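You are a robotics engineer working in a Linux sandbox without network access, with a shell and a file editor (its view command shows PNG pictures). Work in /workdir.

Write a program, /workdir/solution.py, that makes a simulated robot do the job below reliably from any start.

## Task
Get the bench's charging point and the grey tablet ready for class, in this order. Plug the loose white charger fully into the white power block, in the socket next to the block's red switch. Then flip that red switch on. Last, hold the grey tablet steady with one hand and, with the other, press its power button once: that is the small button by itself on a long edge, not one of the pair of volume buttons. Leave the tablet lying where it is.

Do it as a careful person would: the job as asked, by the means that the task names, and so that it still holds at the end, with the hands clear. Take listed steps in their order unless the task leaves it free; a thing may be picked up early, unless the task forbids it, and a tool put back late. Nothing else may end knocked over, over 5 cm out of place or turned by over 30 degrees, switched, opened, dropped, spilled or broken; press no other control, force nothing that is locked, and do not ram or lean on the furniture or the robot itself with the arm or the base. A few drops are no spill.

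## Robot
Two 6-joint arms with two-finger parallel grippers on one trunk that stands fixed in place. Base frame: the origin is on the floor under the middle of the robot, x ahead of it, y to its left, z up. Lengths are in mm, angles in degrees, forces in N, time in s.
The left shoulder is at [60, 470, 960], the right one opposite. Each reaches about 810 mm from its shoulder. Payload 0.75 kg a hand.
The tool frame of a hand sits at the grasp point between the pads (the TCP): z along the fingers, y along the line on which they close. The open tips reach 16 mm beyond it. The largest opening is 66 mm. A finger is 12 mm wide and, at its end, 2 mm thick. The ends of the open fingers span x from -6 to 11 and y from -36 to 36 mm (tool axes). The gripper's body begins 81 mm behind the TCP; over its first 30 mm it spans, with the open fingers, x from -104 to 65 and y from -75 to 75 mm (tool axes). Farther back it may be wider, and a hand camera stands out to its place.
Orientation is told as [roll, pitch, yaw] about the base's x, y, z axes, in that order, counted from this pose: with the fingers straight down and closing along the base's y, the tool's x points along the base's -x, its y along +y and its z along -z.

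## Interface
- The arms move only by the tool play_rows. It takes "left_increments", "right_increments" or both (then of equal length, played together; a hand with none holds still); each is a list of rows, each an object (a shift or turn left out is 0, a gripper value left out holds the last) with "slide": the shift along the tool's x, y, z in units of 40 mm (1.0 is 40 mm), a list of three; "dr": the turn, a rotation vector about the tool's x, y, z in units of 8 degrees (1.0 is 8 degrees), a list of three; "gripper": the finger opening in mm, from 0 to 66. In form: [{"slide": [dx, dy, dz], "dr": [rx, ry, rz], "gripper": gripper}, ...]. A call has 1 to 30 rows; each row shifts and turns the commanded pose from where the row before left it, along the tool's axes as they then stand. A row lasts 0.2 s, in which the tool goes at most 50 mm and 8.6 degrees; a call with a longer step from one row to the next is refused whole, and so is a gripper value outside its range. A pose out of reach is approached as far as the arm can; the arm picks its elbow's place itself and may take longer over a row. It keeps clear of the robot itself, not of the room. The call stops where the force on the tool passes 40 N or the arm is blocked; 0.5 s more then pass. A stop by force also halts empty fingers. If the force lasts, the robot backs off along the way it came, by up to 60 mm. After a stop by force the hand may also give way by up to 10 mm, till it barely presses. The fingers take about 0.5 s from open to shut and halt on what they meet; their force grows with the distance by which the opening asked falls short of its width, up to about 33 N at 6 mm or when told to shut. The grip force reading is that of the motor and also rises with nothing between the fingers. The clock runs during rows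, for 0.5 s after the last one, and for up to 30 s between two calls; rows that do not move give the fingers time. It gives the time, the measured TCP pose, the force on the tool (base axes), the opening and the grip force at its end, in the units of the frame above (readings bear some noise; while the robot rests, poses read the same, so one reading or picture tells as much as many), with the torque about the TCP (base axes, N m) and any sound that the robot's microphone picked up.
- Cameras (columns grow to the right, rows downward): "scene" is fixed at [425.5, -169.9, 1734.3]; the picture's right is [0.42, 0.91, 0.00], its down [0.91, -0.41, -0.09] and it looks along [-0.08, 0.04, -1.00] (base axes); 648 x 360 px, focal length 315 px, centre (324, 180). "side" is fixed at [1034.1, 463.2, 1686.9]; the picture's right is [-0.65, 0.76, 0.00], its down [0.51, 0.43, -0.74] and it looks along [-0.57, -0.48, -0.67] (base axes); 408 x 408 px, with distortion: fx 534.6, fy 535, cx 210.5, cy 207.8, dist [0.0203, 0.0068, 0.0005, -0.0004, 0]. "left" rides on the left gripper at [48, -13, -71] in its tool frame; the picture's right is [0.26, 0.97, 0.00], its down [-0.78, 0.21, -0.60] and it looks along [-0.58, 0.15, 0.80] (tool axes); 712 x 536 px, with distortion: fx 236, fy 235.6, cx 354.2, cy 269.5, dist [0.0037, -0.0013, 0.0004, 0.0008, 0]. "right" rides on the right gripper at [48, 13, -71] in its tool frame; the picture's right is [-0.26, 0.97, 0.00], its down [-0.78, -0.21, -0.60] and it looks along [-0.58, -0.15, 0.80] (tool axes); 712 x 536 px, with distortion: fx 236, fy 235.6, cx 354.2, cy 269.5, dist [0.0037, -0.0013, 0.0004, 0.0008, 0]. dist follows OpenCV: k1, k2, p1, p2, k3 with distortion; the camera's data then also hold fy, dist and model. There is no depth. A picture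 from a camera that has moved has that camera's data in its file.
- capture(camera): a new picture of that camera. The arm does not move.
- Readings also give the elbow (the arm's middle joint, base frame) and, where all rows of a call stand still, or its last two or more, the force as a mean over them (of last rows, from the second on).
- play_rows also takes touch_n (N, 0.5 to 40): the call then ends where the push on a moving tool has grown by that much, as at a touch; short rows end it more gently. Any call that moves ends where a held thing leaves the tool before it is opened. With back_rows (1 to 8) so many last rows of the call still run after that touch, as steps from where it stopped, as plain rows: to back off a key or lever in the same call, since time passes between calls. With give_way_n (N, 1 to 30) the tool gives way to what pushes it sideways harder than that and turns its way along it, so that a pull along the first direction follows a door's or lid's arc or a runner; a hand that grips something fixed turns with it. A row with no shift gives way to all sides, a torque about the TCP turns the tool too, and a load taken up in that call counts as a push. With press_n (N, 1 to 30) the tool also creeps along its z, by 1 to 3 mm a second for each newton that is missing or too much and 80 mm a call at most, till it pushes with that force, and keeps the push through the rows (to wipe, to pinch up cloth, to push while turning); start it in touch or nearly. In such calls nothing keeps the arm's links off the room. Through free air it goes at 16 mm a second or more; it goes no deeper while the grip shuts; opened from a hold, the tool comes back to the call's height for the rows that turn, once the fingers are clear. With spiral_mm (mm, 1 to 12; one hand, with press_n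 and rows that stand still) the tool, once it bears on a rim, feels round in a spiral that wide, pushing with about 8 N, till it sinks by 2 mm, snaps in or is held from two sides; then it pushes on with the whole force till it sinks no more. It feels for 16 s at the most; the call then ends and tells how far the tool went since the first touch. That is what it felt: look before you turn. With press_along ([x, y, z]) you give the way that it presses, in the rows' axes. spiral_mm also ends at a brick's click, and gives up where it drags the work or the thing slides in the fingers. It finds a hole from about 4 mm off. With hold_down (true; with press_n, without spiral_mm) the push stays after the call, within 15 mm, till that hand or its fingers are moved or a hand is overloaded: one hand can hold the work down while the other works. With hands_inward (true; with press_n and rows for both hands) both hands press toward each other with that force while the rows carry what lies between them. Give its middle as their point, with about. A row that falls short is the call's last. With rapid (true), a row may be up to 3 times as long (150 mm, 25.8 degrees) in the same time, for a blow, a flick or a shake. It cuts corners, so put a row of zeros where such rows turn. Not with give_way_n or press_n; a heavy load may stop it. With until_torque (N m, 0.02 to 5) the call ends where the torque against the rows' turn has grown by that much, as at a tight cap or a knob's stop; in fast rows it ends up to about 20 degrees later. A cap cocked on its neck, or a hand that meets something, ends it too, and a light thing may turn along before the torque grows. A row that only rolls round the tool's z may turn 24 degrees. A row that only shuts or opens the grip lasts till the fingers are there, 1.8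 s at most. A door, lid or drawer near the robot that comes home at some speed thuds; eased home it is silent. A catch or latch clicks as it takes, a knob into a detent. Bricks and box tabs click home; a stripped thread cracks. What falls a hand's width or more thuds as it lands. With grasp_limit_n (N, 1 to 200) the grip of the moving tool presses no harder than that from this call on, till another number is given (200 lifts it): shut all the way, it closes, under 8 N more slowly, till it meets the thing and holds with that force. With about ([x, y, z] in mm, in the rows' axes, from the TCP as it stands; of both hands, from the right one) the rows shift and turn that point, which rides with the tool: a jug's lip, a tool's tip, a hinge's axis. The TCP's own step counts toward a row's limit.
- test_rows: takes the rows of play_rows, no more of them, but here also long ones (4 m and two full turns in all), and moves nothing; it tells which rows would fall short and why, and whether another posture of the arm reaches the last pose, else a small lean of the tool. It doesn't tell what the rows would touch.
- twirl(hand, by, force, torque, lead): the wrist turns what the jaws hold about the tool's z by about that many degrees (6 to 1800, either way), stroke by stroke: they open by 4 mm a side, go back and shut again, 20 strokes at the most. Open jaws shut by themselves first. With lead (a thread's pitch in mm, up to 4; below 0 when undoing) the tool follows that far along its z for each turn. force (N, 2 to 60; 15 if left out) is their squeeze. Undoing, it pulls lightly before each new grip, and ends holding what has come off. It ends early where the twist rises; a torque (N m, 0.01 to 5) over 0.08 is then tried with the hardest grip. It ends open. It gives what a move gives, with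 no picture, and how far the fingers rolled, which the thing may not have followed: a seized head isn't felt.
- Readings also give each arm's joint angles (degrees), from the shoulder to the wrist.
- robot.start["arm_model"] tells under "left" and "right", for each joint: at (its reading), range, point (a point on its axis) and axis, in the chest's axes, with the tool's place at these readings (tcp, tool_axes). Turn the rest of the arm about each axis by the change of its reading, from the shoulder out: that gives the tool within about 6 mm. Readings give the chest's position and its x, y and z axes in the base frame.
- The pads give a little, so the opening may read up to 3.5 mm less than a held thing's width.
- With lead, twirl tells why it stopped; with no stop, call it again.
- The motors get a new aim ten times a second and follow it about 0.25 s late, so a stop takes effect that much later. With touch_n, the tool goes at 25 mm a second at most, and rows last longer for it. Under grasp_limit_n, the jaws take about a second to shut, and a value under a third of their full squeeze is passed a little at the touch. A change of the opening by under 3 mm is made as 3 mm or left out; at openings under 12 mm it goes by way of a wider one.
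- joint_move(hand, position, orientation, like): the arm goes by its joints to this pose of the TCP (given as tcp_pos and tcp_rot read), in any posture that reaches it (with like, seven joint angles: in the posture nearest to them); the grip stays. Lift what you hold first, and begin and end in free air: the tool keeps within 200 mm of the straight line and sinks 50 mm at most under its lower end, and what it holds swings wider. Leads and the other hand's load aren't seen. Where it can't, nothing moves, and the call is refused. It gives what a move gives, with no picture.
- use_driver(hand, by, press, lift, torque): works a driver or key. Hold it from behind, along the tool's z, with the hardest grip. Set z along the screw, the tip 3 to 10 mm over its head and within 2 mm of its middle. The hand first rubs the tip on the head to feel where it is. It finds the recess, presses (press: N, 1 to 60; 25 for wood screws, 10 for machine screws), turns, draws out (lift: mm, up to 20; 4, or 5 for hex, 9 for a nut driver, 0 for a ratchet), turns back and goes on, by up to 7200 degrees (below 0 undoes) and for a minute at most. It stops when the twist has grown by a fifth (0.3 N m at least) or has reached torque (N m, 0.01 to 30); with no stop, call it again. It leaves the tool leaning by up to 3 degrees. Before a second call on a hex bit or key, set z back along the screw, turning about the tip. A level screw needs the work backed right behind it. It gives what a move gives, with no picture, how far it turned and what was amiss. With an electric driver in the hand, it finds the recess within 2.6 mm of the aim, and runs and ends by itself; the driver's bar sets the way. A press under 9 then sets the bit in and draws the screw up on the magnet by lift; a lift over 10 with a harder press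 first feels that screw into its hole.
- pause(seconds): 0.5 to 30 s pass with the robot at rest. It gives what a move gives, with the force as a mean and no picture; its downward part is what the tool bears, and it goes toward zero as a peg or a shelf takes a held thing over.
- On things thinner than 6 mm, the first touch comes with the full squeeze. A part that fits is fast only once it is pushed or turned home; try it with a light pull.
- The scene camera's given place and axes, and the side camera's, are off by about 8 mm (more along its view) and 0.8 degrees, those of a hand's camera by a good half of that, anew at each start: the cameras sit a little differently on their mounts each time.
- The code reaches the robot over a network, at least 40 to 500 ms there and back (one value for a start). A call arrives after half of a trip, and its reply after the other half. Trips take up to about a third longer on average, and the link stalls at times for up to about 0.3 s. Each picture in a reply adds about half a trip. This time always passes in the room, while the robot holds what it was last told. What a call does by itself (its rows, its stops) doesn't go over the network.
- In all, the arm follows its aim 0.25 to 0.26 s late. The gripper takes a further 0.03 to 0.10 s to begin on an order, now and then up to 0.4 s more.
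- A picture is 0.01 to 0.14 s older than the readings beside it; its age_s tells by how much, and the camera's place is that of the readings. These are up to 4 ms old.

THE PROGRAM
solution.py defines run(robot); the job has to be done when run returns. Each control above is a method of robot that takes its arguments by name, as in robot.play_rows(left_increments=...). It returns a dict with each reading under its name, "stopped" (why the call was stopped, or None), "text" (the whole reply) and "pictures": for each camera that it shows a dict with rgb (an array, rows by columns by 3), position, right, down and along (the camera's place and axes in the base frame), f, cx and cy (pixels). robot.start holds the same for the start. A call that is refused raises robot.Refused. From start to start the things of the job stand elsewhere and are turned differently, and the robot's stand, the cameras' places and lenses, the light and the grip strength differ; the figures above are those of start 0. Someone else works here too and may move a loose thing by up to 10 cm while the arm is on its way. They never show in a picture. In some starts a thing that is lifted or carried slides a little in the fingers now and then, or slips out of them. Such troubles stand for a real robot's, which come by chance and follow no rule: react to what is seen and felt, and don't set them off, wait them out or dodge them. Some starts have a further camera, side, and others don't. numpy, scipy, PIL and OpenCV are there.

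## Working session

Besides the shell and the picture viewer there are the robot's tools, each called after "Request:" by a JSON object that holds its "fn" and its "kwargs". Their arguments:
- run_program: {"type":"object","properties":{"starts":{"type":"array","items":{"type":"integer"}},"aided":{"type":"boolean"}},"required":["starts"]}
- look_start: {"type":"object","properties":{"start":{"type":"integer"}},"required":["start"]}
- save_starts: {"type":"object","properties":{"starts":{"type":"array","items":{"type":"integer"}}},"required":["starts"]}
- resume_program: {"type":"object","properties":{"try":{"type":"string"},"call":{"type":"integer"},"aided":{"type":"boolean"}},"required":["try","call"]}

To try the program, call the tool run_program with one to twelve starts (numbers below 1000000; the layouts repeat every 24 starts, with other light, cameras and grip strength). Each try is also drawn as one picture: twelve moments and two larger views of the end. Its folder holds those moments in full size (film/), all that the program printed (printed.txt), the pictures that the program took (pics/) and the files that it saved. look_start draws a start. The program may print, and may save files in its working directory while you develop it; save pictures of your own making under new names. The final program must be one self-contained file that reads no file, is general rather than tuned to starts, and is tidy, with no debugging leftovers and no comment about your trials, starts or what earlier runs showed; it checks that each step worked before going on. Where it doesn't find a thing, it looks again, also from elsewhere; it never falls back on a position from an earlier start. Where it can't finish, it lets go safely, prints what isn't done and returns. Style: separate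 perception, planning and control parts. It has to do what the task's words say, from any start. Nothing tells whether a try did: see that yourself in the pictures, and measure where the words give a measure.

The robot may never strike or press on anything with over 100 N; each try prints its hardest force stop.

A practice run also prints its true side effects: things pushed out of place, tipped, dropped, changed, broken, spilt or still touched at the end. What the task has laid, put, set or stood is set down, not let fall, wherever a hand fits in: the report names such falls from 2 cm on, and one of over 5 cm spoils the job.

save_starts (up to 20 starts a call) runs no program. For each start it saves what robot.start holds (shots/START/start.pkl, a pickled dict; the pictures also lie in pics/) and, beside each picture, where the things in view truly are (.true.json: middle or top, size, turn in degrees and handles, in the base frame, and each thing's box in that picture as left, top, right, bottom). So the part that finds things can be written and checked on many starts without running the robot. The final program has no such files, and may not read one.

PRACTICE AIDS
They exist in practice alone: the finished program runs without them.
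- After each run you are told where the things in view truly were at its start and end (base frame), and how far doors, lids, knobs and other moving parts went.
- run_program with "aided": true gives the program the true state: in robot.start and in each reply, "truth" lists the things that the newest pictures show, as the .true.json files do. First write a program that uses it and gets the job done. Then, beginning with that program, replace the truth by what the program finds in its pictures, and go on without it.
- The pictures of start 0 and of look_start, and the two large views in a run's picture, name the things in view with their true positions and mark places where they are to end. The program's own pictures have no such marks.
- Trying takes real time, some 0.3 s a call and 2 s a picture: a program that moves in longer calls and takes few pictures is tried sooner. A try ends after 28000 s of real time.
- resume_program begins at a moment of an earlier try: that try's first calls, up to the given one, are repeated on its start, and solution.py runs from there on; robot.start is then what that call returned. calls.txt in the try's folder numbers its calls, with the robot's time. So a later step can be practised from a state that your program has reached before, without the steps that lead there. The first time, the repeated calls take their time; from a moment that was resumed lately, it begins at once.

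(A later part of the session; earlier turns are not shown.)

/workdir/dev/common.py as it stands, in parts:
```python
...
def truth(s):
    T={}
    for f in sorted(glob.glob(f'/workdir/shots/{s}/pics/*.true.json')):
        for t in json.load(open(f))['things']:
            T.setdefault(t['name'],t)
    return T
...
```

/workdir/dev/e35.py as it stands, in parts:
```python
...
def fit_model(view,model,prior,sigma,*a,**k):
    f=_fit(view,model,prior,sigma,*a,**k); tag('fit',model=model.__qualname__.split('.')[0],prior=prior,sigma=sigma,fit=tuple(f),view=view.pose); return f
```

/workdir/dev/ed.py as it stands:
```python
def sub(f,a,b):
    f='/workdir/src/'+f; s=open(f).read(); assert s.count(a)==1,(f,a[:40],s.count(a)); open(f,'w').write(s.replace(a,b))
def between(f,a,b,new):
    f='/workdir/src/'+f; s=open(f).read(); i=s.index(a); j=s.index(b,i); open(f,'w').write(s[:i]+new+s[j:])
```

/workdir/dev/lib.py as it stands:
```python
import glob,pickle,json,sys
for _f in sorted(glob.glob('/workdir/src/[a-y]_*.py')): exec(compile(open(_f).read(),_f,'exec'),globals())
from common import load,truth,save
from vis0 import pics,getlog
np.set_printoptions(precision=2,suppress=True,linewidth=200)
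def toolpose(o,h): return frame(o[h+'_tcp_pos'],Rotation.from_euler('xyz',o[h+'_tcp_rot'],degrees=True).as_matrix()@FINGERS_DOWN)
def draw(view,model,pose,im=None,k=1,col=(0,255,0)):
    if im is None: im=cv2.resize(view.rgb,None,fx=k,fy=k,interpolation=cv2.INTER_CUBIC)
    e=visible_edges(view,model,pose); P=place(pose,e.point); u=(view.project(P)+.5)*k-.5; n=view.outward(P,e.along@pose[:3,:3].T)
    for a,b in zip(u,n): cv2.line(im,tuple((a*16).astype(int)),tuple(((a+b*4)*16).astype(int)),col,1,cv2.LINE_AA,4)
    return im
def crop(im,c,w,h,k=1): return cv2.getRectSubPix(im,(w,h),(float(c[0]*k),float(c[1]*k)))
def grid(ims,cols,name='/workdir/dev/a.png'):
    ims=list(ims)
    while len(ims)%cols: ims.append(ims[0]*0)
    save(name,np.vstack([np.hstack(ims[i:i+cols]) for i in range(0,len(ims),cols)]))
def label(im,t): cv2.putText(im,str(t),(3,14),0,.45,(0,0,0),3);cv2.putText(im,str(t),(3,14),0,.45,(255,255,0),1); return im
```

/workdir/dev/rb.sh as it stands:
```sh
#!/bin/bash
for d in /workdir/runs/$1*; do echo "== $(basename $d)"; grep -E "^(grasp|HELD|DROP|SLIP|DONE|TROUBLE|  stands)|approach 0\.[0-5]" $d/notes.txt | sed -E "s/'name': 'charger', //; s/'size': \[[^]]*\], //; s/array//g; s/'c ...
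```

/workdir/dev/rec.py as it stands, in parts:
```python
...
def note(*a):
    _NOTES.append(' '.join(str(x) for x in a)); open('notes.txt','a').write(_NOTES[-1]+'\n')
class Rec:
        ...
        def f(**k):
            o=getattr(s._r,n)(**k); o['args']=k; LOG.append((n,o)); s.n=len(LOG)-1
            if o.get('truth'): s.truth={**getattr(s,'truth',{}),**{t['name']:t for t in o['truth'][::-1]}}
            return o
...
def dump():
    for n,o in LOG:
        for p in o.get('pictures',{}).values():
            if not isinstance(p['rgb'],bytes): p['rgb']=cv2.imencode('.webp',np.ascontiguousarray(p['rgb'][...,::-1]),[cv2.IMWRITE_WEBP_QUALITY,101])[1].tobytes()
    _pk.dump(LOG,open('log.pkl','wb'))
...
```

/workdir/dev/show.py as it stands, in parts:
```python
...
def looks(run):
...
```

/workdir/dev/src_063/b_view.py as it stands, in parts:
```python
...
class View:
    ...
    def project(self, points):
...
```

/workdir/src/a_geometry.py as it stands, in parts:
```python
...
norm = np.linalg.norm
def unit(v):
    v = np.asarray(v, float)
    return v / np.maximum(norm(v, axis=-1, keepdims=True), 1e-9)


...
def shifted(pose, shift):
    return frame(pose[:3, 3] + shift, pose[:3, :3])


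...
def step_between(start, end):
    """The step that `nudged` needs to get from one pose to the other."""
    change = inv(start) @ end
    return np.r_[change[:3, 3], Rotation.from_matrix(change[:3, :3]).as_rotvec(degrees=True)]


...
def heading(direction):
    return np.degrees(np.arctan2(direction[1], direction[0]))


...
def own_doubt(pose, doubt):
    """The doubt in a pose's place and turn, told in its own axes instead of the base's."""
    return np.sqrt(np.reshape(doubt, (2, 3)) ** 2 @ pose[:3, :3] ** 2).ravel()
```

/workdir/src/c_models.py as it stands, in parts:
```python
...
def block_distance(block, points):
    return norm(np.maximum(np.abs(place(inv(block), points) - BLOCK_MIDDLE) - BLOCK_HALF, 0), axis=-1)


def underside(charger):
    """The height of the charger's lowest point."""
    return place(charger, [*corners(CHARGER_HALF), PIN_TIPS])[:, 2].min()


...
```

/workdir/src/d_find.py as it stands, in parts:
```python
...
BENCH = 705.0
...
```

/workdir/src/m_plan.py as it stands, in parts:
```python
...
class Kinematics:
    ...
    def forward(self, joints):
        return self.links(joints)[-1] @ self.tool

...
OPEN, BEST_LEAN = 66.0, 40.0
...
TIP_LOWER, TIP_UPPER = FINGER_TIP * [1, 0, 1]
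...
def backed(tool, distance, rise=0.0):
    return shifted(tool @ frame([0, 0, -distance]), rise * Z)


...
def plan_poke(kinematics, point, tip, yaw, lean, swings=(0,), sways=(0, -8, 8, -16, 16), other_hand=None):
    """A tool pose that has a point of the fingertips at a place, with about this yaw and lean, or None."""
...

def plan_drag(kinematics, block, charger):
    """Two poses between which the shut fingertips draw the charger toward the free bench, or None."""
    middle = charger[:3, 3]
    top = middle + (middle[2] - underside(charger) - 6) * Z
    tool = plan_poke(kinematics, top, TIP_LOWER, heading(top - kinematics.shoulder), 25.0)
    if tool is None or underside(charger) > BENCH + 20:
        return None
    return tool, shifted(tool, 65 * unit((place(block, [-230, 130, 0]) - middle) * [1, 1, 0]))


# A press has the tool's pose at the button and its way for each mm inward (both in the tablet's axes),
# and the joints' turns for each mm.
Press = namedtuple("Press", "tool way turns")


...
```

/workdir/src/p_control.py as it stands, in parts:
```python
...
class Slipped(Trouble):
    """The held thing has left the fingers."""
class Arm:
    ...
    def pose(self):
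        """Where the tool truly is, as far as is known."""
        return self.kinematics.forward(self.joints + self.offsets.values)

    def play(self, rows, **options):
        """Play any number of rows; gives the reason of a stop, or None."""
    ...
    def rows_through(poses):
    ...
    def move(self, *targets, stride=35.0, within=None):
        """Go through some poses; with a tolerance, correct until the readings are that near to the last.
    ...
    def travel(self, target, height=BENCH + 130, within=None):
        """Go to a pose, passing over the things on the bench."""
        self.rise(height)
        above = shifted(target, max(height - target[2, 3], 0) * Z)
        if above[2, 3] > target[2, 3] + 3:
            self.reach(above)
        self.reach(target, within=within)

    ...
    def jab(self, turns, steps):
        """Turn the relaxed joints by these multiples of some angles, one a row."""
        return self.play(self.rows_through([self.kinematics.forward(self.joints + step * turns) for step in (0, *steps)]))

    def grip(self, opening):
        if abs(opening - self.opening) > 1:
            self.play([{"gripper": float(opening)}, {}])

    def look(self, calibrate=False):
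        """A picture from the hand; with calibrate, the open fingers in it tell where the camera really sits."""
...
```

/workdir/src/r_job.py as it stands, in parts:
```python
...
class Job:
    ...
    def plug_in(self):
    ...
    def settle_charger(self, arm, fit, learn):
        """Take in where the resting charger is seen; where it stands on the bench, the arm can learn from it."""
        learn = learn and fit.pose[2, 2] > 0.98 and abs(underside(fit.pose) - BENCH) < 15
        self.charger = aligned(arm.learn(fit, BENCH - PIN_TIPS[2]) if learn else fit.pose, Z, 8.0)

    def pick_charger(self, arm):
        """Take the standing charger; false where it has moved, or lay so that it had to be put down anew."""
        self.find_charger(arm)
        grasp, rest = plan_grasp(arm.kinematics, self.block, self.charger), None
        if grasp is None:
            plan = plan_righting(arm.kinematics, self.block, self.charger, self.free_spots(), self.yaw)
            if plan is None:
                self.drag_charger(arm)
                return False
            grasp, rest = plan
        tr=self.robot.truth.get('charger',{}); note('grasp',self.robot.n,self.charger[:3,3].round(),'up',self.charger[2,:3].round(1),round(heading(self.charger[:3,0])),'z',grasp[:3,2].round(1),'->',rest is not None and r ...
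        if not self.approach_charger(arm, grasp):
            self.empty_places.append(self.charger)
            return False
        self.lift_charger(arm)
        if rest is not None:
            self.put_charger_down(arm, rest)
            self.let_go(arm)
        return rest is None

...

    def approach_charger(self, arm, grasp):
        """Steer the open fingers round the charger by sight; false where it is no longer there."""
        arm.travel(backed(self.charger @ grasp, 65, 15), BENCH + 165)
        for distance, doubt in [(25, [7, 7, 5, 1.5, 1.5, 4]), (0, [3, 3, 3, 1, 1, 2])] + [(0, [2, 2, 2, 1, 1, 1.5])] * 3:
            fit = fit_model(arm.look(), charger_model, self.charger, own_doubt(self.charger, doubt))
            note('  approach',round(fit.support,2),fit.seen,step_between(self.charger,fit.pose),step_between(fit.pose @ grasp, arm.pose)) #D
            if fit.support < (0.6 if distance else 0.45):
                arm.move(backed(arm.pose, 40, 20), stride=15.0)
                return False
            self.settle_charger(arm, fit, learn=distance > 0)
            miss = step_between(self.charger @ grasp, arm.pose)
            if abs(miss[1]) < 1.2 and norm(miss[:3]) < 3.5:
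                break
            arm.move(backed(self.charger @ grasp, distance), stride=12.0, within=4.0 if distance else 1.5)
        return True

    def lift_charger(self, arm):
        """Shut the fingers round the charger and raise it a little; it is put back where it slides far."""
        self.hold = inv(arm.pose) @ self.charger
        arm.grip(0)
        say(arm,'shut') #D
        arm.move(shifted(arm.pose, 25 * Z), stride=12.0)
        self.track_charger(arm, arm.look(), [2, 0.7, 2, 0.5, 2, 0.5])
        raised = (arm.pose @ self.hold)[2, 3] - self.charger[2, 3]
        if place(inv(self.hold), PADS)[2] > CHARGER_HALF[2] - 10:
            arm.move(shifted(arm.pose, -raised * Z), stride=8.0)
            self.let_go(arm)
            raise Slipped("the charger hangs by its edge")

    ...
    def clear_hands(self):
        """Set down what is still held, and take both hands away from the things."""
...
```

```bash
cd /workdir/dev; cat > e.py <<'E'
from ed import *
between('r_job.py','    def approach_charger(','    def lift_charger(','''    def sight_charger(self, view, doubt):
        return fit_model(view, charger_model, self.charger, own_doubt(self.charger, doubt))

    def approach_charger(self, arm, grasp):
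        """Steer the open fingers round the charger by sight; false where it is no longer there."""
        arm.travel(backed(self.charger @ grasp, 65, 15), BENCH + 165)
        fit = self.sight_charger(arm.look(), [7, 7, 5, 1.5, 1.5, 4])
        note('  approach',round(fit.support,2),fit.seen,step_between(self.charger,fit.pose),step_between(fit.pose @ grasp, arm.pose)) #D
        if fit.support < 0.6:
            self.empty_places.append(self.charger)
            return False
        self.settle_charger(arm, fit, learn=True)
        arm.move(backed(self.charger @ grasp, 25), stride=12.0, within=4.0)
        for doubt in [[3, 3, 3, 1, 1, 2]] + [[2, 2, 2, 1, 1, 1.5]] * 3:
            view = arm.look()
            fit = self.sight_charger(view, doubt)
            # A finger that brushes the lead turns the charger; the fingers set it square again as they shut.
            turned = self.sight_charger(view, [5, 5, 2, 2, 2, 12]) if fit.support < 0.6 else fit
            brushed = turned.support > fit.support + 0.08
            fit = turned if brushed else fit
            note('  approach',round(fit.support,2),fit.seen,step_between(self.charger,fit.pose),step_between(fit.pose @ grasp, arm.pose),brushed) #D
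            if fit.support < 0.45:
                arm.move(backed(arm.pose, 40, 20), stride=15.0)
                return False
            self.settle_charger(arm, fit, learn=False)
            miss = step_between(self.charger @ grasp, arm.pose)
            if abs(miss[2]) < 10 if brushed else abs(miss[1]) < 1.2 and norm(miss[:3]) < 3.5:
                break
            arm.move(self.charger @ grasp, stride=12.0, within=1.5)
        return True

''')
sub('r_job.py','''        if not self.approach_charger(arm, grasp):
            self.empty_places.append(self.charger)
            return False''','''        if not self.approach_charger(arm, grasp):
            return False''')
between('m_plan.py','def plan_drag(','# A press has','''def plan_drag(kinematics, block, charger):
    """Two poses between which the shut fingertips draw the charger away from the block's side, or None."""
    middle = charger[:3, 3]
    top = middle + (middle[2] - underside(charger) - 6) * Z
    tool = plan_poke(kinematics, top, TIP_LOWER, heading(top - kinematics.shoulder), 25.0)
    room = block_distance(block, middle)
    if tool is None or underside(charger) > BENCH + 20 or room > 60:
        return None
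    ways = unit(np.array([[-1, 0.7, 0], [-1, 0, 0], [0, 1, 0]])) @ block[:3, :3].T
    way = max(ways, key=lambda way: min(block_distance(block, middle + 20 * way) - room, 5))
    return tool, shifted(tool, 65 * way)


''')
sub('p_control.py','''        return self.play(self.rows_through([self.kinematics.forward(self.joints + step * turns) for step in (0, *steps)]))''','''        poses = [self.kinematics.forward(self.joints + step * turns) for step in (0, *steps)]
        return self.play(self.rows_through(poses))''')
E
python3 e.py; cat ed.py; sed -n '/def approach_charger/,/def lift_charger/p' ../src/r_job.py | tail -5
cat > e36.py <<'E'
def run(robot):
    robot=Rec(robot); job=Job(robot); arm=job.right; rng=np.random.default_rng(int(abs(arm.joints[0])*100)+5)
    _carry=job.carry_charger; todo=list(PLACES)
    def carry(arm):
        _carry(arm); note('HELD',robot.n,arm.reply['clock'],robot.truth.get('charger',{}).get('yaw'))
        if not todo: return
        todo.pop(0)
        arm.move(shifted(arm.pose,np.r_[rng.uniform(-100,-20),rng.uniform(52,64),rng.uniform(-10,5)]))
        where=arm.pose@job.hold; arm.grip(OPEN); robot.pause(seconds=1); robot.capture(camera='scene')
        note('DROP',where[:3,3],robot.truth.get('charger')); raise Slipped('test')
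    job.carry_charger=carry
    try:
        job.plug_in(); note('DONE',robot.truth.get('charger')); job.clear_hands()
    except Trouble as t: print('TROUBLE',t)
    finally: dump()
PLACES=['beside']
E
sed -n '/^_look/,$p' e35.py >> e36.py; ./mk.sh e36.py
```

```text
def sub(f,a,b):
    f='/workdir/src/'+f; s=open(f).read(); assert s.count(a)==1,(f,a[:40],s.count(a)); open(f,'w').write(s.replace(a,b))
def between(f,a,b,new):
    f='/workdir/src/'+f; s=open(f).read(); i=s.index(a); j=s.index(b,i); open(f,'w').write(s[:i]+new+s[j:])
                break
            arm.move(self.charger @ grasp, stride=12.0, within=1.5)
        return True

    def lift_charger(self, arm):
```

Request:
{"fn": "run_program", "kwargs": {"starts": [110,111,112,114,115,117], "aided": true}}

```text
start 110: the program ran to its end; ended at 311 s after 156 calls; force stops 0; side effects: none; picture: runs/071_start110/film.png
truly, at the start (base frame, mm): charger middle [408.0, 11.0, 736.0], turned 70.0 degrees; desk socket middle [627.0, -235.0, 746.0], turned -90.0 degrees; power block switch middle [547.0, -230.0, 748.0], turned to -12.0 degrees (shut -12.0, open 12.0); tablet middle [340.0, 120.0, 710.0], turned 90.0 degrees; grey tablet volume down button middle [306.0, 52.0, 712.0], slid to -0.0 (shut 0.0, open 0.0); charging plug middle [465.0, 101.0, 708.0], turned 0.0 degrees; charging lead middle [538.0, -46.0, 711.0]; spray bottle trigger middle [780.0, 63.0, 930.0], turned to -0.0 degrees (shut 0.0, open 20.0)
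truly, at the end (base frame, mm): charger middle [627.0, -235.0, 771.0], turned -90.0 degrees; desk socket middle [627.0, -235.0, 746.0], turned -90.0 degrees; power block switch middle [547.0, -230.0, 748.0], turned to -12.0 degrees (shut -12.0, open 12.0); tablet middle [340.0, 120.0, 710.0], turned 90.0 degrees; tablet middle [510.0, 615.0, 710.0], turned 176.0 degrees; charging plug middle [465.0, 101.0, 708.0], turned -4.0 degrees
truly, parts that move: power block switch turns from -12 (shut) to 12 (open) degrees: -12 at the start, -12 to -12 on the way, -12 at the end; grey tablet volume down button slides from 0 (shut) to 0 (open) mm: -0 at the start, -0 to -0 on the way, -0 at the end; spray bottle trigger turns from 0 (shut) to 20 (open) degrees: -0 at the start, -0 to -0 on the way, -0 at the end; grey tablet volume up button slides from 0 (shut) to 0 (open) mm: -0 at the start, -0 to -0 on the way, -0 at the end; grey tablet power button slides from 0 (shut) to 0 (open) mm: -0 at the start, -0 to -0 on the way, -0 at the end
The charger slipped in the fingers; taking it anew.
The fingers cannot get round the charger where it seems to lie.

start 111: the program ran to its end; ended at 304 s after 141 calls; force stops 0; side effects: none; picture: runs/071_start111/film.png
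truly, at the start (base frame, mm): charger middle [279.0, -90.0, 736.0], turned -39.0 degrees; desk socket middle [627.0, -285.0, 746.0], turned -90.0 degrees; power block switch middle [547.0, -280.0, 748.0], turned to -12.0 degrees (shut -12.0, open 12.0); tablet middle [340.0, 70.0, 710.0], turned 90.0 degrees; grey tablet power button middle [418.0, 2.0, 712.0], slid to -0.0 (shut 0.0, open 0.0); charging plug middle [465.0, 51.0, 708.0], turned 0.0 degrees; charging lead middle [431.0, -84.0, 710.0]; spray bottle trigger middle [780.0, 13.0, 930.0], turned to -0.0 degrees (shut 0.0, open 20.0)
truly, at the end (base frame, mm): charger middle [627.0, -285.0, 771.0], turned -90.0 degrees; desk socket middle [627.0, -285.0, 746.0], turned -90.0 degrees; power block switch middle [547.0, -280.0, 748.0], turned to -12.0 degrees (shut -12.0, open 12.0); tablet middle [340.0, 70.0, 710.0], turned 90.0 degrees; grey tablet power button middle [418.0, 2.0, 712.0], slid to -0.0 (shut 0.0, open 0.0); tablet middle [510.0, 565.0, 710.0], turned 176.0 degrees; charging lead middle [566.0, -139.0, 732.0]
truly, parts that move: power block switch turns from -12 (shut) to 12 (open) degrees: -12 at the start, -12 to -12 on the way, -12 at the end; grey tablet power button slides from 0 (shut) to 0 (open) mm: -0 at the start, -0 to -0 on the way, -0 at the end; spray bottle trigger turns from 0 (shut) to 20 (open) degrees: -0 at the start, -0 to -0 on the way, -0 at the end; grey tablet volume up button slides from 0 (shut) to 0 (open) mm: -0 at the start, -0 to -0 on the way, -0 at the end; grey tablet volume down button slides from 0 (shut) to 0 (open) mm: -0 at the start, -0 to -0 on the way, -0 at the end
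The charger slipped in the fingers; taking it anew.

start 112: the program ran to its end; ended at 457 s after 260 calls; force stops 0; side effects: none; picture: runs/071_start112/film.png
truly, at the start (base frame, mm): charger middle [404.0, -158.0, 736.0], turned 116.0 degrees; desk socket middle [627.0, -285.0, 746.0], turned -90.0 degrees; power block switch middle [547.0, -280.0, 748.0], turned to -12.0 degrees (shut -12.0, open 12.0); tablet middle [340.0, 70.0, 710.0], turned 90.0 degrees; grey tablet power button middle [418.0, 2.0, 712.0], slid to -0.0 (shut 0.0, open 0.0); charging plug middle [465.0, 51.0, 708.0], turned 0.0 degrees; charging lead middle [560.0, -128.0, 710.0]; spray bottle trigger middle [780.0, 13.0, 930.0], turned to -0.0 degrees (shut 0.0, open 20.0)
truly, at the end (base frame, mm): charger middle [627.0, -284.0, 771.0], turned -90.0 degrees; desk socket middle [627.0, -285.0, 746.0], turned -90.0 degrees; power block switch middle [547.0, -280.0, 748.0], turned to 11.9 degrees (shut -12.0, open 12.0); tablet middle [340.0, 70.0, 710.0], turned 90.0 degrees; grey tablet power button middle [418.0, 2.0, 712.0], slid to -0.0 (shut 0.0, open 0.0); tablet middle [510.0, 565.0, 710.0], turned 176.0 degrees
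truly, parts that move: power block switch turns from -12 (shut) to 12 (open) degrees: -12 at the start, -12 to 11.9 on the way, 11.9 at the end; grey tablet power button slides from 0 (shut) to 0 (open) mm: -0 at the start, -0 to -0 on the way, -0 at the end; spray bottle trigger turns from 0 (shut) to 20 (open) degrees: -0 at the start, -0 to -0 on the way, -0 at the end; grey tablet volume down button slides from 0 (shut) to 0 (open) mm: -0 at the start, -0 to -0 on the way, -0 at the end; grey tablet volume up button slides from 0 (shut) to 0 (open) mm: -0 at the start, -0 to -0 on the way, -0 at the end
The charger slipped in the fingers; taking it anew.

start 114: the program ran to its end; ended at 135 s after 86 calls; force stops 0; side effects: none; picture: runs/071_start114/film.png
truly, at the start (base frame, mm): charger middle [306.0, -75.0, 736.0], turned -6.0 degrees; desk socket middle [577.0, -235.0, 746.0], turned -90.0 degrees; power block switch middle [497.0, -230.0, 748.0], turned to -12.0 degrees (shut -12.0, open 12.0); tablet middle [290.0, 120.0, 710.0], turned 90.0 degrees; charging plug middle [415.0, 101.0, 708.0], turned 0.0 degrees; charging lead middle [416.0, -15.0, 710.0]; spray bottle trigger middle [730.0, 63.0, 930.0], turned to -0.0 degrees (shut 0.0, open 20.0); spray bottle middle [730.0, 100.0, 840.0], turned 90.0 degrees
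truly, at the end (base frame, mm): charger middle [577.0, -236.0, 772.0], turned -90.0 degrees; desk socket middle [577.0, -235.0, 746.0], turned -90.0 degrees; power block switch middle [497.0, -230.0, 748.0], turned to -12.0 degrees (shut -12.0, open 12.0); tablet middle [290.0, 120.0, 710.0], turned 90.0 degrees; tablet middle [460.0, 615.0, 710.0], turned 176.0 degrees; charging plug middle [415.0, 101.0, 708.0], turned 0.0 degrees; highlighter middle [671.0, 315.0, 713.0], turned 95.0 degrees; pen middle [680.0, 375.0, 710.0], turned -4.0 degrees; notebook middle [675.0, 500.0, 711.0], turned -93.0 degrees
truly, parts that move: power block switch turns from -12 (shut) to 12 (open) degrees: -12 at the start, -12 to -12 on the way, -12 at the end; spray bottle trigger turns from 0 (shut) to 20 (open) degrees: -0 at the start, -0 to -0 on the way, -0 at the end; grey tablet power button slides from 0 (shut) to 0 (open) mm: -0 at the start, -0 to -0 on the way, -0 at the end; grey tablet volume down button slides from 0 (shut) to 0 (open) mm: -0 at the start, -0 to -0 on the way, -0 at the end; grey tablet volume up button slides from 0 (shut) to 0 (open) mm: -0 at the start, -0 to -0 on the way, -0 at the end
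The charger slipped in the fingers; taking it anew.

start 115: the program ran to its end; ended at 425 s after 195 calls; force stops 4, the hardest at 40 N; side effects: none; picture: runs/071_start115/film.png
truly, at the start (base frame, mm): charger middle [350.0, -57.0, 737.0], turned 53.0 degrees; desk socket middle [627.0, -235.0, 746.0], turned -90.0 degrees; power block switch middle [547.0, -230.0, 748.0], turned to -12.0 degrees (shut -12.0, open 12.0); tablet middle [340.0, 120.0, 710.0], turned 90.0 degrees; grey tablet power button middle [418.0, 52.0, 712.0], slid to -0.0 (shut 0.0, open 0.0); charging plug middle [465.0, 101.0, 708.0], turned 0.0 degrees; charging lead middle [490.0, -88.0, 711.0]; spray bottle trigger middle [780.0, 63.0, 930.0], turned to -0.0 degrees (shut 0.0, open 20.0)
truly, at the end (base frame, mm): charger middle [627.0, -233.0, 774.0], turned -90.0 degrees; desk socket middle [627.0, -235.0, 746.0], turned -90.0 degrees; power block switch middle [547.0, -230.0, 748.0], turned to -12.0 degrees (shut -12.0, open 12.0); tablet middle [340.0, 120.0, 710.0], turned 90.0 degrees; charging lead middle [552.0, -92.0, 726.0]; charging plug middle [465.0, 101.0, 708.0], turned -3.0 degrees; spray bottle trigger middle [780.0, 63.0, 930.0], turned to -0.0 degrees (shut 0.0, open 20.0); tablet middle [510.0, 615.0, 710.0], turned 176.0 degrees; spray bottle middle [780.0, 100.0, 840.0], turned 90.0 degrees
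truly, parts that move: power block switch turns from -12 (shut) to 12 (open) degrees: -12 at the start, -12 to -12 on the way, -12 at the end; grey tablet power button slides from 0 (shut) to 0 (open) mm: -0 at the start, -0 to -0 on the way, -0 at the end; spray bottle trigger turns from 0 (shut) to 20 (open) degrees: -0 at the start, -0 to -0 on the way, -0 at the end; grey tablet volume down button slides from 0 (shut) to 0 (open) mm: -0 at the start, -0 to -0 on the way, -0 at the end; grey tablet volume up button slides from 0 (shut) to 0 (open) mm: -0 at the start, -0 to -0 on the way, -0 at the end
The charger slipped in the fingers; taking it anew.
The fingers cannot get round the charger where it seems to lie.
TROUBLE the charger did not go fully in

start 117: the program ran to its end; ended at 283 s after 172 calls; force stops 0; side effects: none; picture: runs/071_start117/film.png
truly, at the start (base frame, mm): charger middle [305.0, -73.0, 736.0], turned -82.0 degrees; desk socket middle [627.0, -235.0, 746.0], turned -90.0 degrees; power block switch middle [547.0, -230.0, 748.0], turned to -12.0 degrees (shut -12.0, open 12.0); tablet middle [340.0, 120.0, 710.0], turned 90.0 degrees; grey tablet volume down button middle [306.0, 52.0, 712.0], slid to -0.0 (shut 0.0, open 0.0); grey tablet volume up button middle [284.0, 52.0, 712.0], slid to -0.0 (shut 0.0, open 0.0); charging plug middle [465.0, 101.0, 708.0], turned 0.0 degrees; charging lead middle [476.0, -42.0, 711.0]; spray bottle trigger middle [780.0, 63.0, 930.0], turned to -0.0 degrees (shut 0.0, open 20.0)
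truly, at the end (base frame, mm): charger middle [627.0, -234.0, 771.0], turned -90.0 degrees; desk socket middle [627.0, -235.0, 746.0], turned -90.0 degrees; power block switch middle [547.0, -230.0, 748.0], turned to -12.0 degrees (shut -12.0, open 12.0); tablet middle [340.0, 120.0, 710.0], turned 90.0 degrees; tablet middle [510.0, 615.0, 710.0], turned 176.0 degrees; charging plug middle [464.0, 100.0, 708.0], turned 12.0 degrees
truly, parts that move: power block switch turns from -12 (shut) to 12 (open) degrees: -12 at the start, -12 to -12 on the way, -12 at the end; grey tablet volume down button slides from 0 (shut) to 0 (open) mm: -0 at the start, -0 to -0 on the way, -0 at the end; grey tablet volume up button slides from 0 (shut) to 0 (open) mm: -0 at the start, -0 to -0 on the way, -0 at the end; spray bottle trigger turns from 0 (shut) to 20 (open) degrees: -0 at the start, -0 to -0 on the way, -0 at the end; grey tablet power button slides from 0 (shut) to 0 (open) mm: -0 at the start, -0 to -0 on the way, -0 at the end
The charger slipped in the fingers; taking it anew.
```

```bash
cd /workdir; dev/rb.sh 071; tail -32 runs/071_start115/notes.txt | cut -c1-230 | sed -E "s/'name': 'charger', //; s/'size': \[[^]]*\], //;s/'foot_top_z':.*//"
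```

```text
== 071_start110

grasp 19 [423 -1 744] up [0 0 1] 67 z [ 0.1 -0 -1 ] -> False | true [408, 11, 736] 70.0 0 L4
HELD 92 79.1 -90.0
DROP [ 554.61 -188.53 827.92] { [553, -165, 720], 'yaw': -90, 'tilt': 90, 
SLIP 101
grasp drag 104 [ 572 -176 719] [ 0 -1 0] True [553, -165, 720]
grasp 176 [ 526 -139 721] up [ 0 -1 -0] -92 z [0 0.9 0.3] -> [ 0 -1 0] | true [504, -127, 720] -91.0 90 L-180
grasp 256 [ 407 -182 724] up [-0.1 -1 0.1] -161 z [ 0 0.8 -0.6] -> False | true [393, -162, 720] -159.0 90
HELD 332 216.4 -90.0
DONE { [627, -235, 771], 'yaw': -90, 'tilt': 0, 
== 071_start111

grasp 19 [278 -89 745] up [-0 0 1] -41 z [-0.6 0 -0.8] -> False | true [279, -90, 736] -39.0 0
HELD 61 49.3 -91.0
DROP [ 566.8 -232.49 829.37] { [576, -112, 727], 'yaw': -14, 'tilt': 90, 
SLIP 70
grasp 101 [ 578 -104 726] up [-1 0 0] 112 z [0.7 0 0.7] -> [ 0 0 -1] | true [576, -112, 727] -14.0 90 L-139
grasp 188 [ 402 -231 727] up [-0 -0 -1] 81 z [0 0.7 0.7] -> [ 0 -1 0] | true [402, -231, 736] 82.0 180 L-180
grasp 272 [ 402 -216 719] up [ 0 -1 0] -21 z [ 0 0.8 -0.6] -> False | true [398, -225, 720] -19.0 90
HELD 336 231.4 -91.0
DONE { [627, -285, 771], 'yaw': -90, 'tilt': 1, 
== 071_start112

grasp 19 [ 402 -157 745] up [0 0 1] 116 z [-0.6 0 -0.8] -> False | true [404, -158, 736] 116.0 0
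HELD 58 41.1 -89.0
DROP [ 534.03 -219.01 835.12] { [504, -153, 724], 'yaw': 125, 'tilt': 74, 
SLIP 67
grasp 98 [ 507 -150 737] up [-1 0.2 0 ] -148 z [ 0.9 -0.1 0.4] -> [-1 -0 0] | true [504, -153, 724] 125.0 74
 approach 0.5 184 [ 8.94 -9.38 1.88 -5.96 -0.36 -1.6 ] [ -6.34 12.33 -87 0.74 0.61 5.76]
grasp 153 [ 512 -147 725] up [ 0 1 -0] 125 z [-0.1 -0.7 0.7] -> [ 0 0 -1] | true [504, -153, 724] 125.0 74 L168
grasp 254 [ 401 -294 727] up [ 0 -0 -1] -134 z [0 0.7 0.7] -> [ 0 -1 0] | true [401, -295, 736] -133.0 180 L-180
grasp 338 [ 400 -291 720] up [ 0 -1 0] -138 z [ 0 0.8 -0.6] -> False | true [395, -285, 720] -139.0 90
HELD 416 222.2 -90.0 L-1
grasp 675 [ 399 -288 724] up [-0.1 -1 -0.1] -147 z [ 0 0.8 -0.6] -> False | true [395, -281, 720] -147.0 90
HELD 754 399.3 -90.0
DONE { [627, -284, 771], 'yaw': -90, 'tilt': 0, 
== 071_start114

grasp 19 [311 -75 744] up [0 0 1] -3 z [-0.6 0 -0.8] -> False | true [306, -75, 736] -6.0 0
HELD 55 36.9 -87.0
DROP [ 535.36 -178.21 829.62] { [513, -137, 720], 'yaw': 55, 'tilt': 90, 
SLIP 64
grasp 95 [ 513 -133 722] up [ 0 -1 0] 58 z [ 0 0.8 -0.6] -> False | true [513, -137, 720] 55.0 90
HELD 157 87.1 -87.0
DONE { [577, -236, 772], 'yaw': -90, 'tilt': 3, 
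== 071_start115

grasp 19 [353 -63 744] up [-0 0 1] 55 z [-0.3 -0.1 -0.9] -> False | true [350, -57, 737] 53.0 0
HELD 58 55.1 -91.0
DROP [ 596.04 -185.77 826.56] { [668, -154, 720], 'yaw': -18, 'tilt': 90, 
SLIP 67
grasp drag 100 [ 674 -157 720] [ 0 -1 -0] True [668, -154, 720]
grasp 208 [ 624 -119 720] up [-0 -1 0] -17 z [0.1 0.9 0.3] -> [ 0 -1 0] | true [618, -117, 720] -18.0 90
 approach 0.51 167 [-2.01 -7.22 -2.51 0.41 1.85 0.07] [-0.94 1.45 9.84 0.44 -0.65 -1.54] False L-177
grasp 338 [ 394 -190 723] up [-0.1 -1 0.1] -162 z [ 0.1 0.8 -0.6] -> False | true [391, -174, 720] -162.0 90
HELD 416 251.6 -92.0
== 071_start117

grasp 19 [293 -60 744] up [0 0 1] -87 z [-0.6 0 -0.8] -> False | true [305, -73, 736] -82.0 0
HELD 65 42.7 -93.0
DROP [ 583.65 -182.7 824.64] { [622, -214, 771], 'yaw': -48, 'tilt': 90, 
SLIP 74
grasp 123 [ 619 -190 770] up [ 0 -1 0] -49 z [0.1 0.9 0.3] -> [ 0 -1 0] | true [622, -214, 771] -48.0 90 L-158
grasp 204 [ 410 -169 721] up [-0.2 -1 0 ] -154 z [ 0 1 -0] -> [ 0 -1 0] | true [416, -174, 722] -151.0 90 L4
grasp 301 [ 393 -179 722] up [-0.1 -1 0.1] -163 z [ 0 1 -0.1] -> [ 0 -1 0] | true [401, -183, 720] -160.0 90 L-1
grasp 393 [ 391 -181 721] up [-0 -1 -0] -159 z [ 0 0.8 -0.6] -> False | true [398, -185, 720] -157.0 90
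HELD 470 234.5 -90.0
DONE { [627, -234, 771], 'yaw': -90, 'tilt': 0, 
{'centre': [633.0, -233.0, 788.0], 'yaw': -90.0, 'tilt': 6, 
  miss [4.22 1.79 0.  ] [2.38 0.08 0.  ]
  hold 0.55 0.68 [ 1.46 -0.27  0.04 -0.17  5.56 -0.17] [-0.6  -6.78 -8.7 ] [-0.39 -1.25 -0.  ] 5
  socket 0.81 60 [ 2.3  -0.09  1.35] [-0.43 -0.09 -0.08] 0.0 [44.05 89.64]
  hold 0.55 0.66 [ 1.42  0.22  0.04 -0.05  5.46  0.  ] [-0.59 -6.99 -8.74] [-0.02 -1.21 -0.  ] 5
  socket 0.78 60 [-0.06 -1.61  4.58] [ 0.23 -0.13 -0.35] 0.0 [43.26 90.84]
143 down t 297.3 [ 614.25 -246.03  794.15] q [ 30.2  44.2  91.1 -88.4  24.1 104.9] F [-14.3  -7.8   8.6] w 44.0 25.1 
  hold 0.6 0.74 [1.09 2.07 0.67 0.17 5.34 0.1 ] [-0.24 -9.09 -9.35] [ 0.14 -1.11  0.  ] 3
  socket 0.53 53 [ 1.38 -0.05 -3.44] [ 0.4  -0.02  0.34] 0.0 [44.22 91.08]
{'centre': [628.0, -235.0, 784.0], 'yaw': -88.0, 'tilt': 3, 
  miss [-3.52  0.52 -0.94] [-0.58 -1.17  0.  ]
145 press t 309.8 [ 611.62 -244.49  780.52] q [  30.8   46.3   93.1 -104.1   26.3  122.5] F [1.3 0.5 0.2] w 43.1 22.9 ['the right tool went since the first touch: [-3.6, 0.8, -6.8]', 'stopped in row 10 (right hand): it sank and be
  hold 0.53 0.55 [ 0.4   0.99  0.4  -0.14 -0.22 -0.01] [ -0.43 -10.05  -9.72] [ 3.8  -5.31  0.18] 4
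  socket 0.62 22 [  1.92  -0.77 -15.44] [ 4.04 -4.33 -0.19] 0.0 [46.28 93.13]
{'centre': [626.0, -234.0, 774.0], 'yaw': -90.0, 'tilt': 4, 
147 push [0. 0. 0.] moved [ 0.89 -0.2  -3.47] t 315.1 [ 612.52 -244.69  777.05] q [  31.2   48.1   95.  -118.5   31.8  138.8] F [ 0.9 -5.6 29.5] w 43.1 22.8 
  proud 0.65 0.86 [-2.6  -3.48  3.33  4.45 -3.    1.15] {'centre': [627.0, -233.0, 774.0], 'yaw': -90.0, 'tilt': 4, 
158 ontop t 336.9 [ 630.44 -245.83  824.75] q [21.6 45.  69.7  2.3 38.6 -0.6] F [12.5  4.7 12.4] w 0.0 20.5 ['stops so far: 1, the hardest at 40 N']
159 push [0. 0. 0.] moved [ 0.5  -0.27 -0.82] t 340.8 [ 630.94 -246.1   823.93] q [21.6 43.4 74.3  2.  31.7 -0.3] F [14.3  4.7 27.5] w 0.0 20.4 ['stops so far: 1, the hardest at 40 N']
160 push [-4.   -0.08  0.02] moved [-3.41  0.07 -0.1 ] t 344.7 [ 627.54 -246.04  823.83] q [21.6 42.5 76.7  2.3 29.2 -0.5] F [20.   6.1 30.1] w 0.0 20.8 ['stops so far: 1, the hardest at 40 N']
161 push [ 8.    0.15 -0.04] moved [1.7  0.96 1.87] t 347.0 [ 629.24 -245.08  825.71] q [21.6 42.6 76.   2.6 29.6 -0.9] F [-3.1 -0.7  0.7] w 0.0 0.0 ['stops so far: 2, the hardest at 40 N', 'stopped in row 7 (right hand): the forc
  proud 0.71 0.89 [-2.95 -2.56  3.54  7.08 -3.81  0.59] {'centre': [627.0, -233.0, 774.0], 'yaw': -90.0, 'tilt': 5, 
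174 ontop t 372.6 [ 632.31 -244.51  828.66] q [21.5 44.9 69.4  2.9 38.6 -1.3] F [-20.6  -8.2   3.5] w 0.0 21.6 ['stops so far: 2, the hardest at 40 N']
175 push [0. 0. 0.] moved [ 4.59  0.65 -5.03] t 376.6 [ 636.9  -243.86  823.63] q [21.4 43.7 74.9  2.7 28.2 -1.5] F [18.3  5.2 24.8] w 0.0 21.4 ['stops so far: 2, the hardest at 40 N']
176 push [-4.   -0.07  0.02] moved [-2.73  0.27 -0.12] t 380.5 [ 634.17 -243.59  823.51] q [21.5 42.6 77.8  2.9 24.5 -1.5] F [23.3  7.1 29.7] w 0.0 21.3 ['stops so far: 2, the hardest at 40 N']
177 push [ 8.    0.13 -0.03] moved [0.79 0.99 1.96] t 382.8 [ 634.96 -242.61  825.47] q [21.5 42.6 77.5  3.3 24.8 -2.1] F [-4.5 -0.1  1.3] w 0.0 0.2 ['stops so far: 3, the hardest at 40 N', 'stopped in row 7 (right hand): the forc
  proud 0.7 0.79 [-3.49 -2.14  3.73  6.63 -5.34  0.38] {'centre': [627.0, -233.0, 774.0], 'yaw': -90.0, 'tilt': 6, 
187 ontop t 404.0 [ 628.38 -244.95  825.87] q [21.5 44.8 69.9  3.3 39.  -1.5] F [-10.9  -5.4   8.6] w 0.0 19.9 ['stops so far: 3, the hardest at 40 N']
188 push [0. 0. 0.] moved [ 3.47 -0.01 -1.45] t 407.9 [ 631.86 -244.96  824.42] q [21.4 43.6 73.9  3.3 31.8 -1.9] F [11.1  3.3 27.5] w 0.0 20.4 ['stops so far: 3, the hardest at 40 N']
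189 push [-4.   -0.07  0.02] moved [-2.4  -0.5   0.11] t 411.9 [ 629.45 -245.47  824.53] q [21.4 42.7 76.3  3.5 29.1 -2. ] F [17.   4.2 29.9] w 0.0 20.3 ['stops so far: 3, the hardest at 40 N']
190 push [ 8.    0.15 -0.05] moved [0.99 1.28 1.66] t 414.2 [ 630.44 -244.18  826.19] q [21.4 42.7 75.8  4.  29.4 -2.5] F [-2.2  0.5  1.4] w 0.0 0.0 ['stops so far: 4, the hardest at 40 N', 'stopped in row 7 (right hand): the forc
  proud 0.69 0.85 [-3.62 -2.06  3.76  7.69 -4.9   0.84] {'centre': [627.0, -233.0, 774.0], 'yaw': -90.0, 'tilt': 6, 
```

```bash
cd /workdir/dev; cat > t61.py <<'E'
from show import *
ims=[]
for a in sys.argv[1:]:
    run,idx=a.split(':'); LK=looks(run)
    for i in map(int,idx.split(',')):
        l=LK[i]; im=l['view'].rgb.copy(); fs=[f for f in l['fits'] if f['model']=='charger_model']
        c=l['view'].project(fs[-1]['fit'][0][:3,3]).astype(int) if fs else np.array([356,268])
        x0,y0=np.clip(c-[150,130],0,[712-300,536-260])
        ims.append(label(cv2.resize(im[y0:y0+260,x0:x0+300],None,fx=1.5,fy=1.5,interpolation=cv2.INTER_CUBIC),f"{run[-3:]} {i}"))
grid(ims,3)
E
python3 t61.py 071_start115:-6,-5,-4,-1 071_start114:-2,-1; tail -12 ../runs/071_start114/notes.txt | cut -c1-260 | sed -E "s/'name': 'charger', //; s/'size': \[[^]]*\], //;s/'foot_top_z':.*//"
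```

```text
74 down t 110.3 [ 575.69 -237.73  794.73] q [  32.9   40.2  101.7 -109.3   28.7  130. ] F [-8.4 -6.   7.5] w 43.2 32.5 
  hold 0.71 0.74 [-0.17  0.09  0.02 -0.15 -1.1   0.04] [-0.02 -6.16 -9.95] [ 0.44 -0.87  0.  ] 2
  socket 0.86 56 [-0.21 -0.67 -3.48] [ 0.38  0.07 -0.16] 0.0 [ 40.18 101.67]
{'centre': [576.0, -236.0, 784.0], 'yaw': -88.0, 'tilt': 2, 
  miss [-5.46  0.2  -0.98] [-0.75 -1.3   0.  ]
76 press t 116.3 [ 574.82 -238.11  786.57] q [  33.3   41.9  102.7 -117.4   31.7  140.1] F [-2.1 -1.7  0.9] w 43.2 32.4 ['the right tool went since the first touch: [-1.0, -1.2, -6.4]', 'stopped in row 10 (right hand): it sank and bears again, or is held from 
  hold 0.57 0.56 [-0.09  0.43  0.15 -0.13 -0.77  0.11] [ -0.06  -6.57 -10.12] [ 2.9   0.86 -0.02] 3
  socket 0.85 47 [  0.49   0.09 -10.75] [ 2.97  1.75 -0.84] 0.0 [ 41.85 102.67]
{'centre': [575.0, -236.0, 776.0], 'yaw': -89.0, 'tilt': 3, 
78 push [0. 0. 0.] moved [ 0.49 -0.82 -4.59] t 120.7 [ 575.31 -238.94  781.98] q [  33.7   44.   104.1 -127.5   37.8  151.7] F [-0.4 -0.5 27.8] w 43.0 32.6 
  proud 0.66 0.93 [ 0.83 -1.    0.85  5.72  2.64  0.5 ] {'centre': [577.0, -236.0, 772.0], 'yaw': -90.0, 'tilt': 3, 
DONE {'centre': [577.0, -236.0, 772.0], 'yaw': -90.0, 'tilt': 3, 
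```

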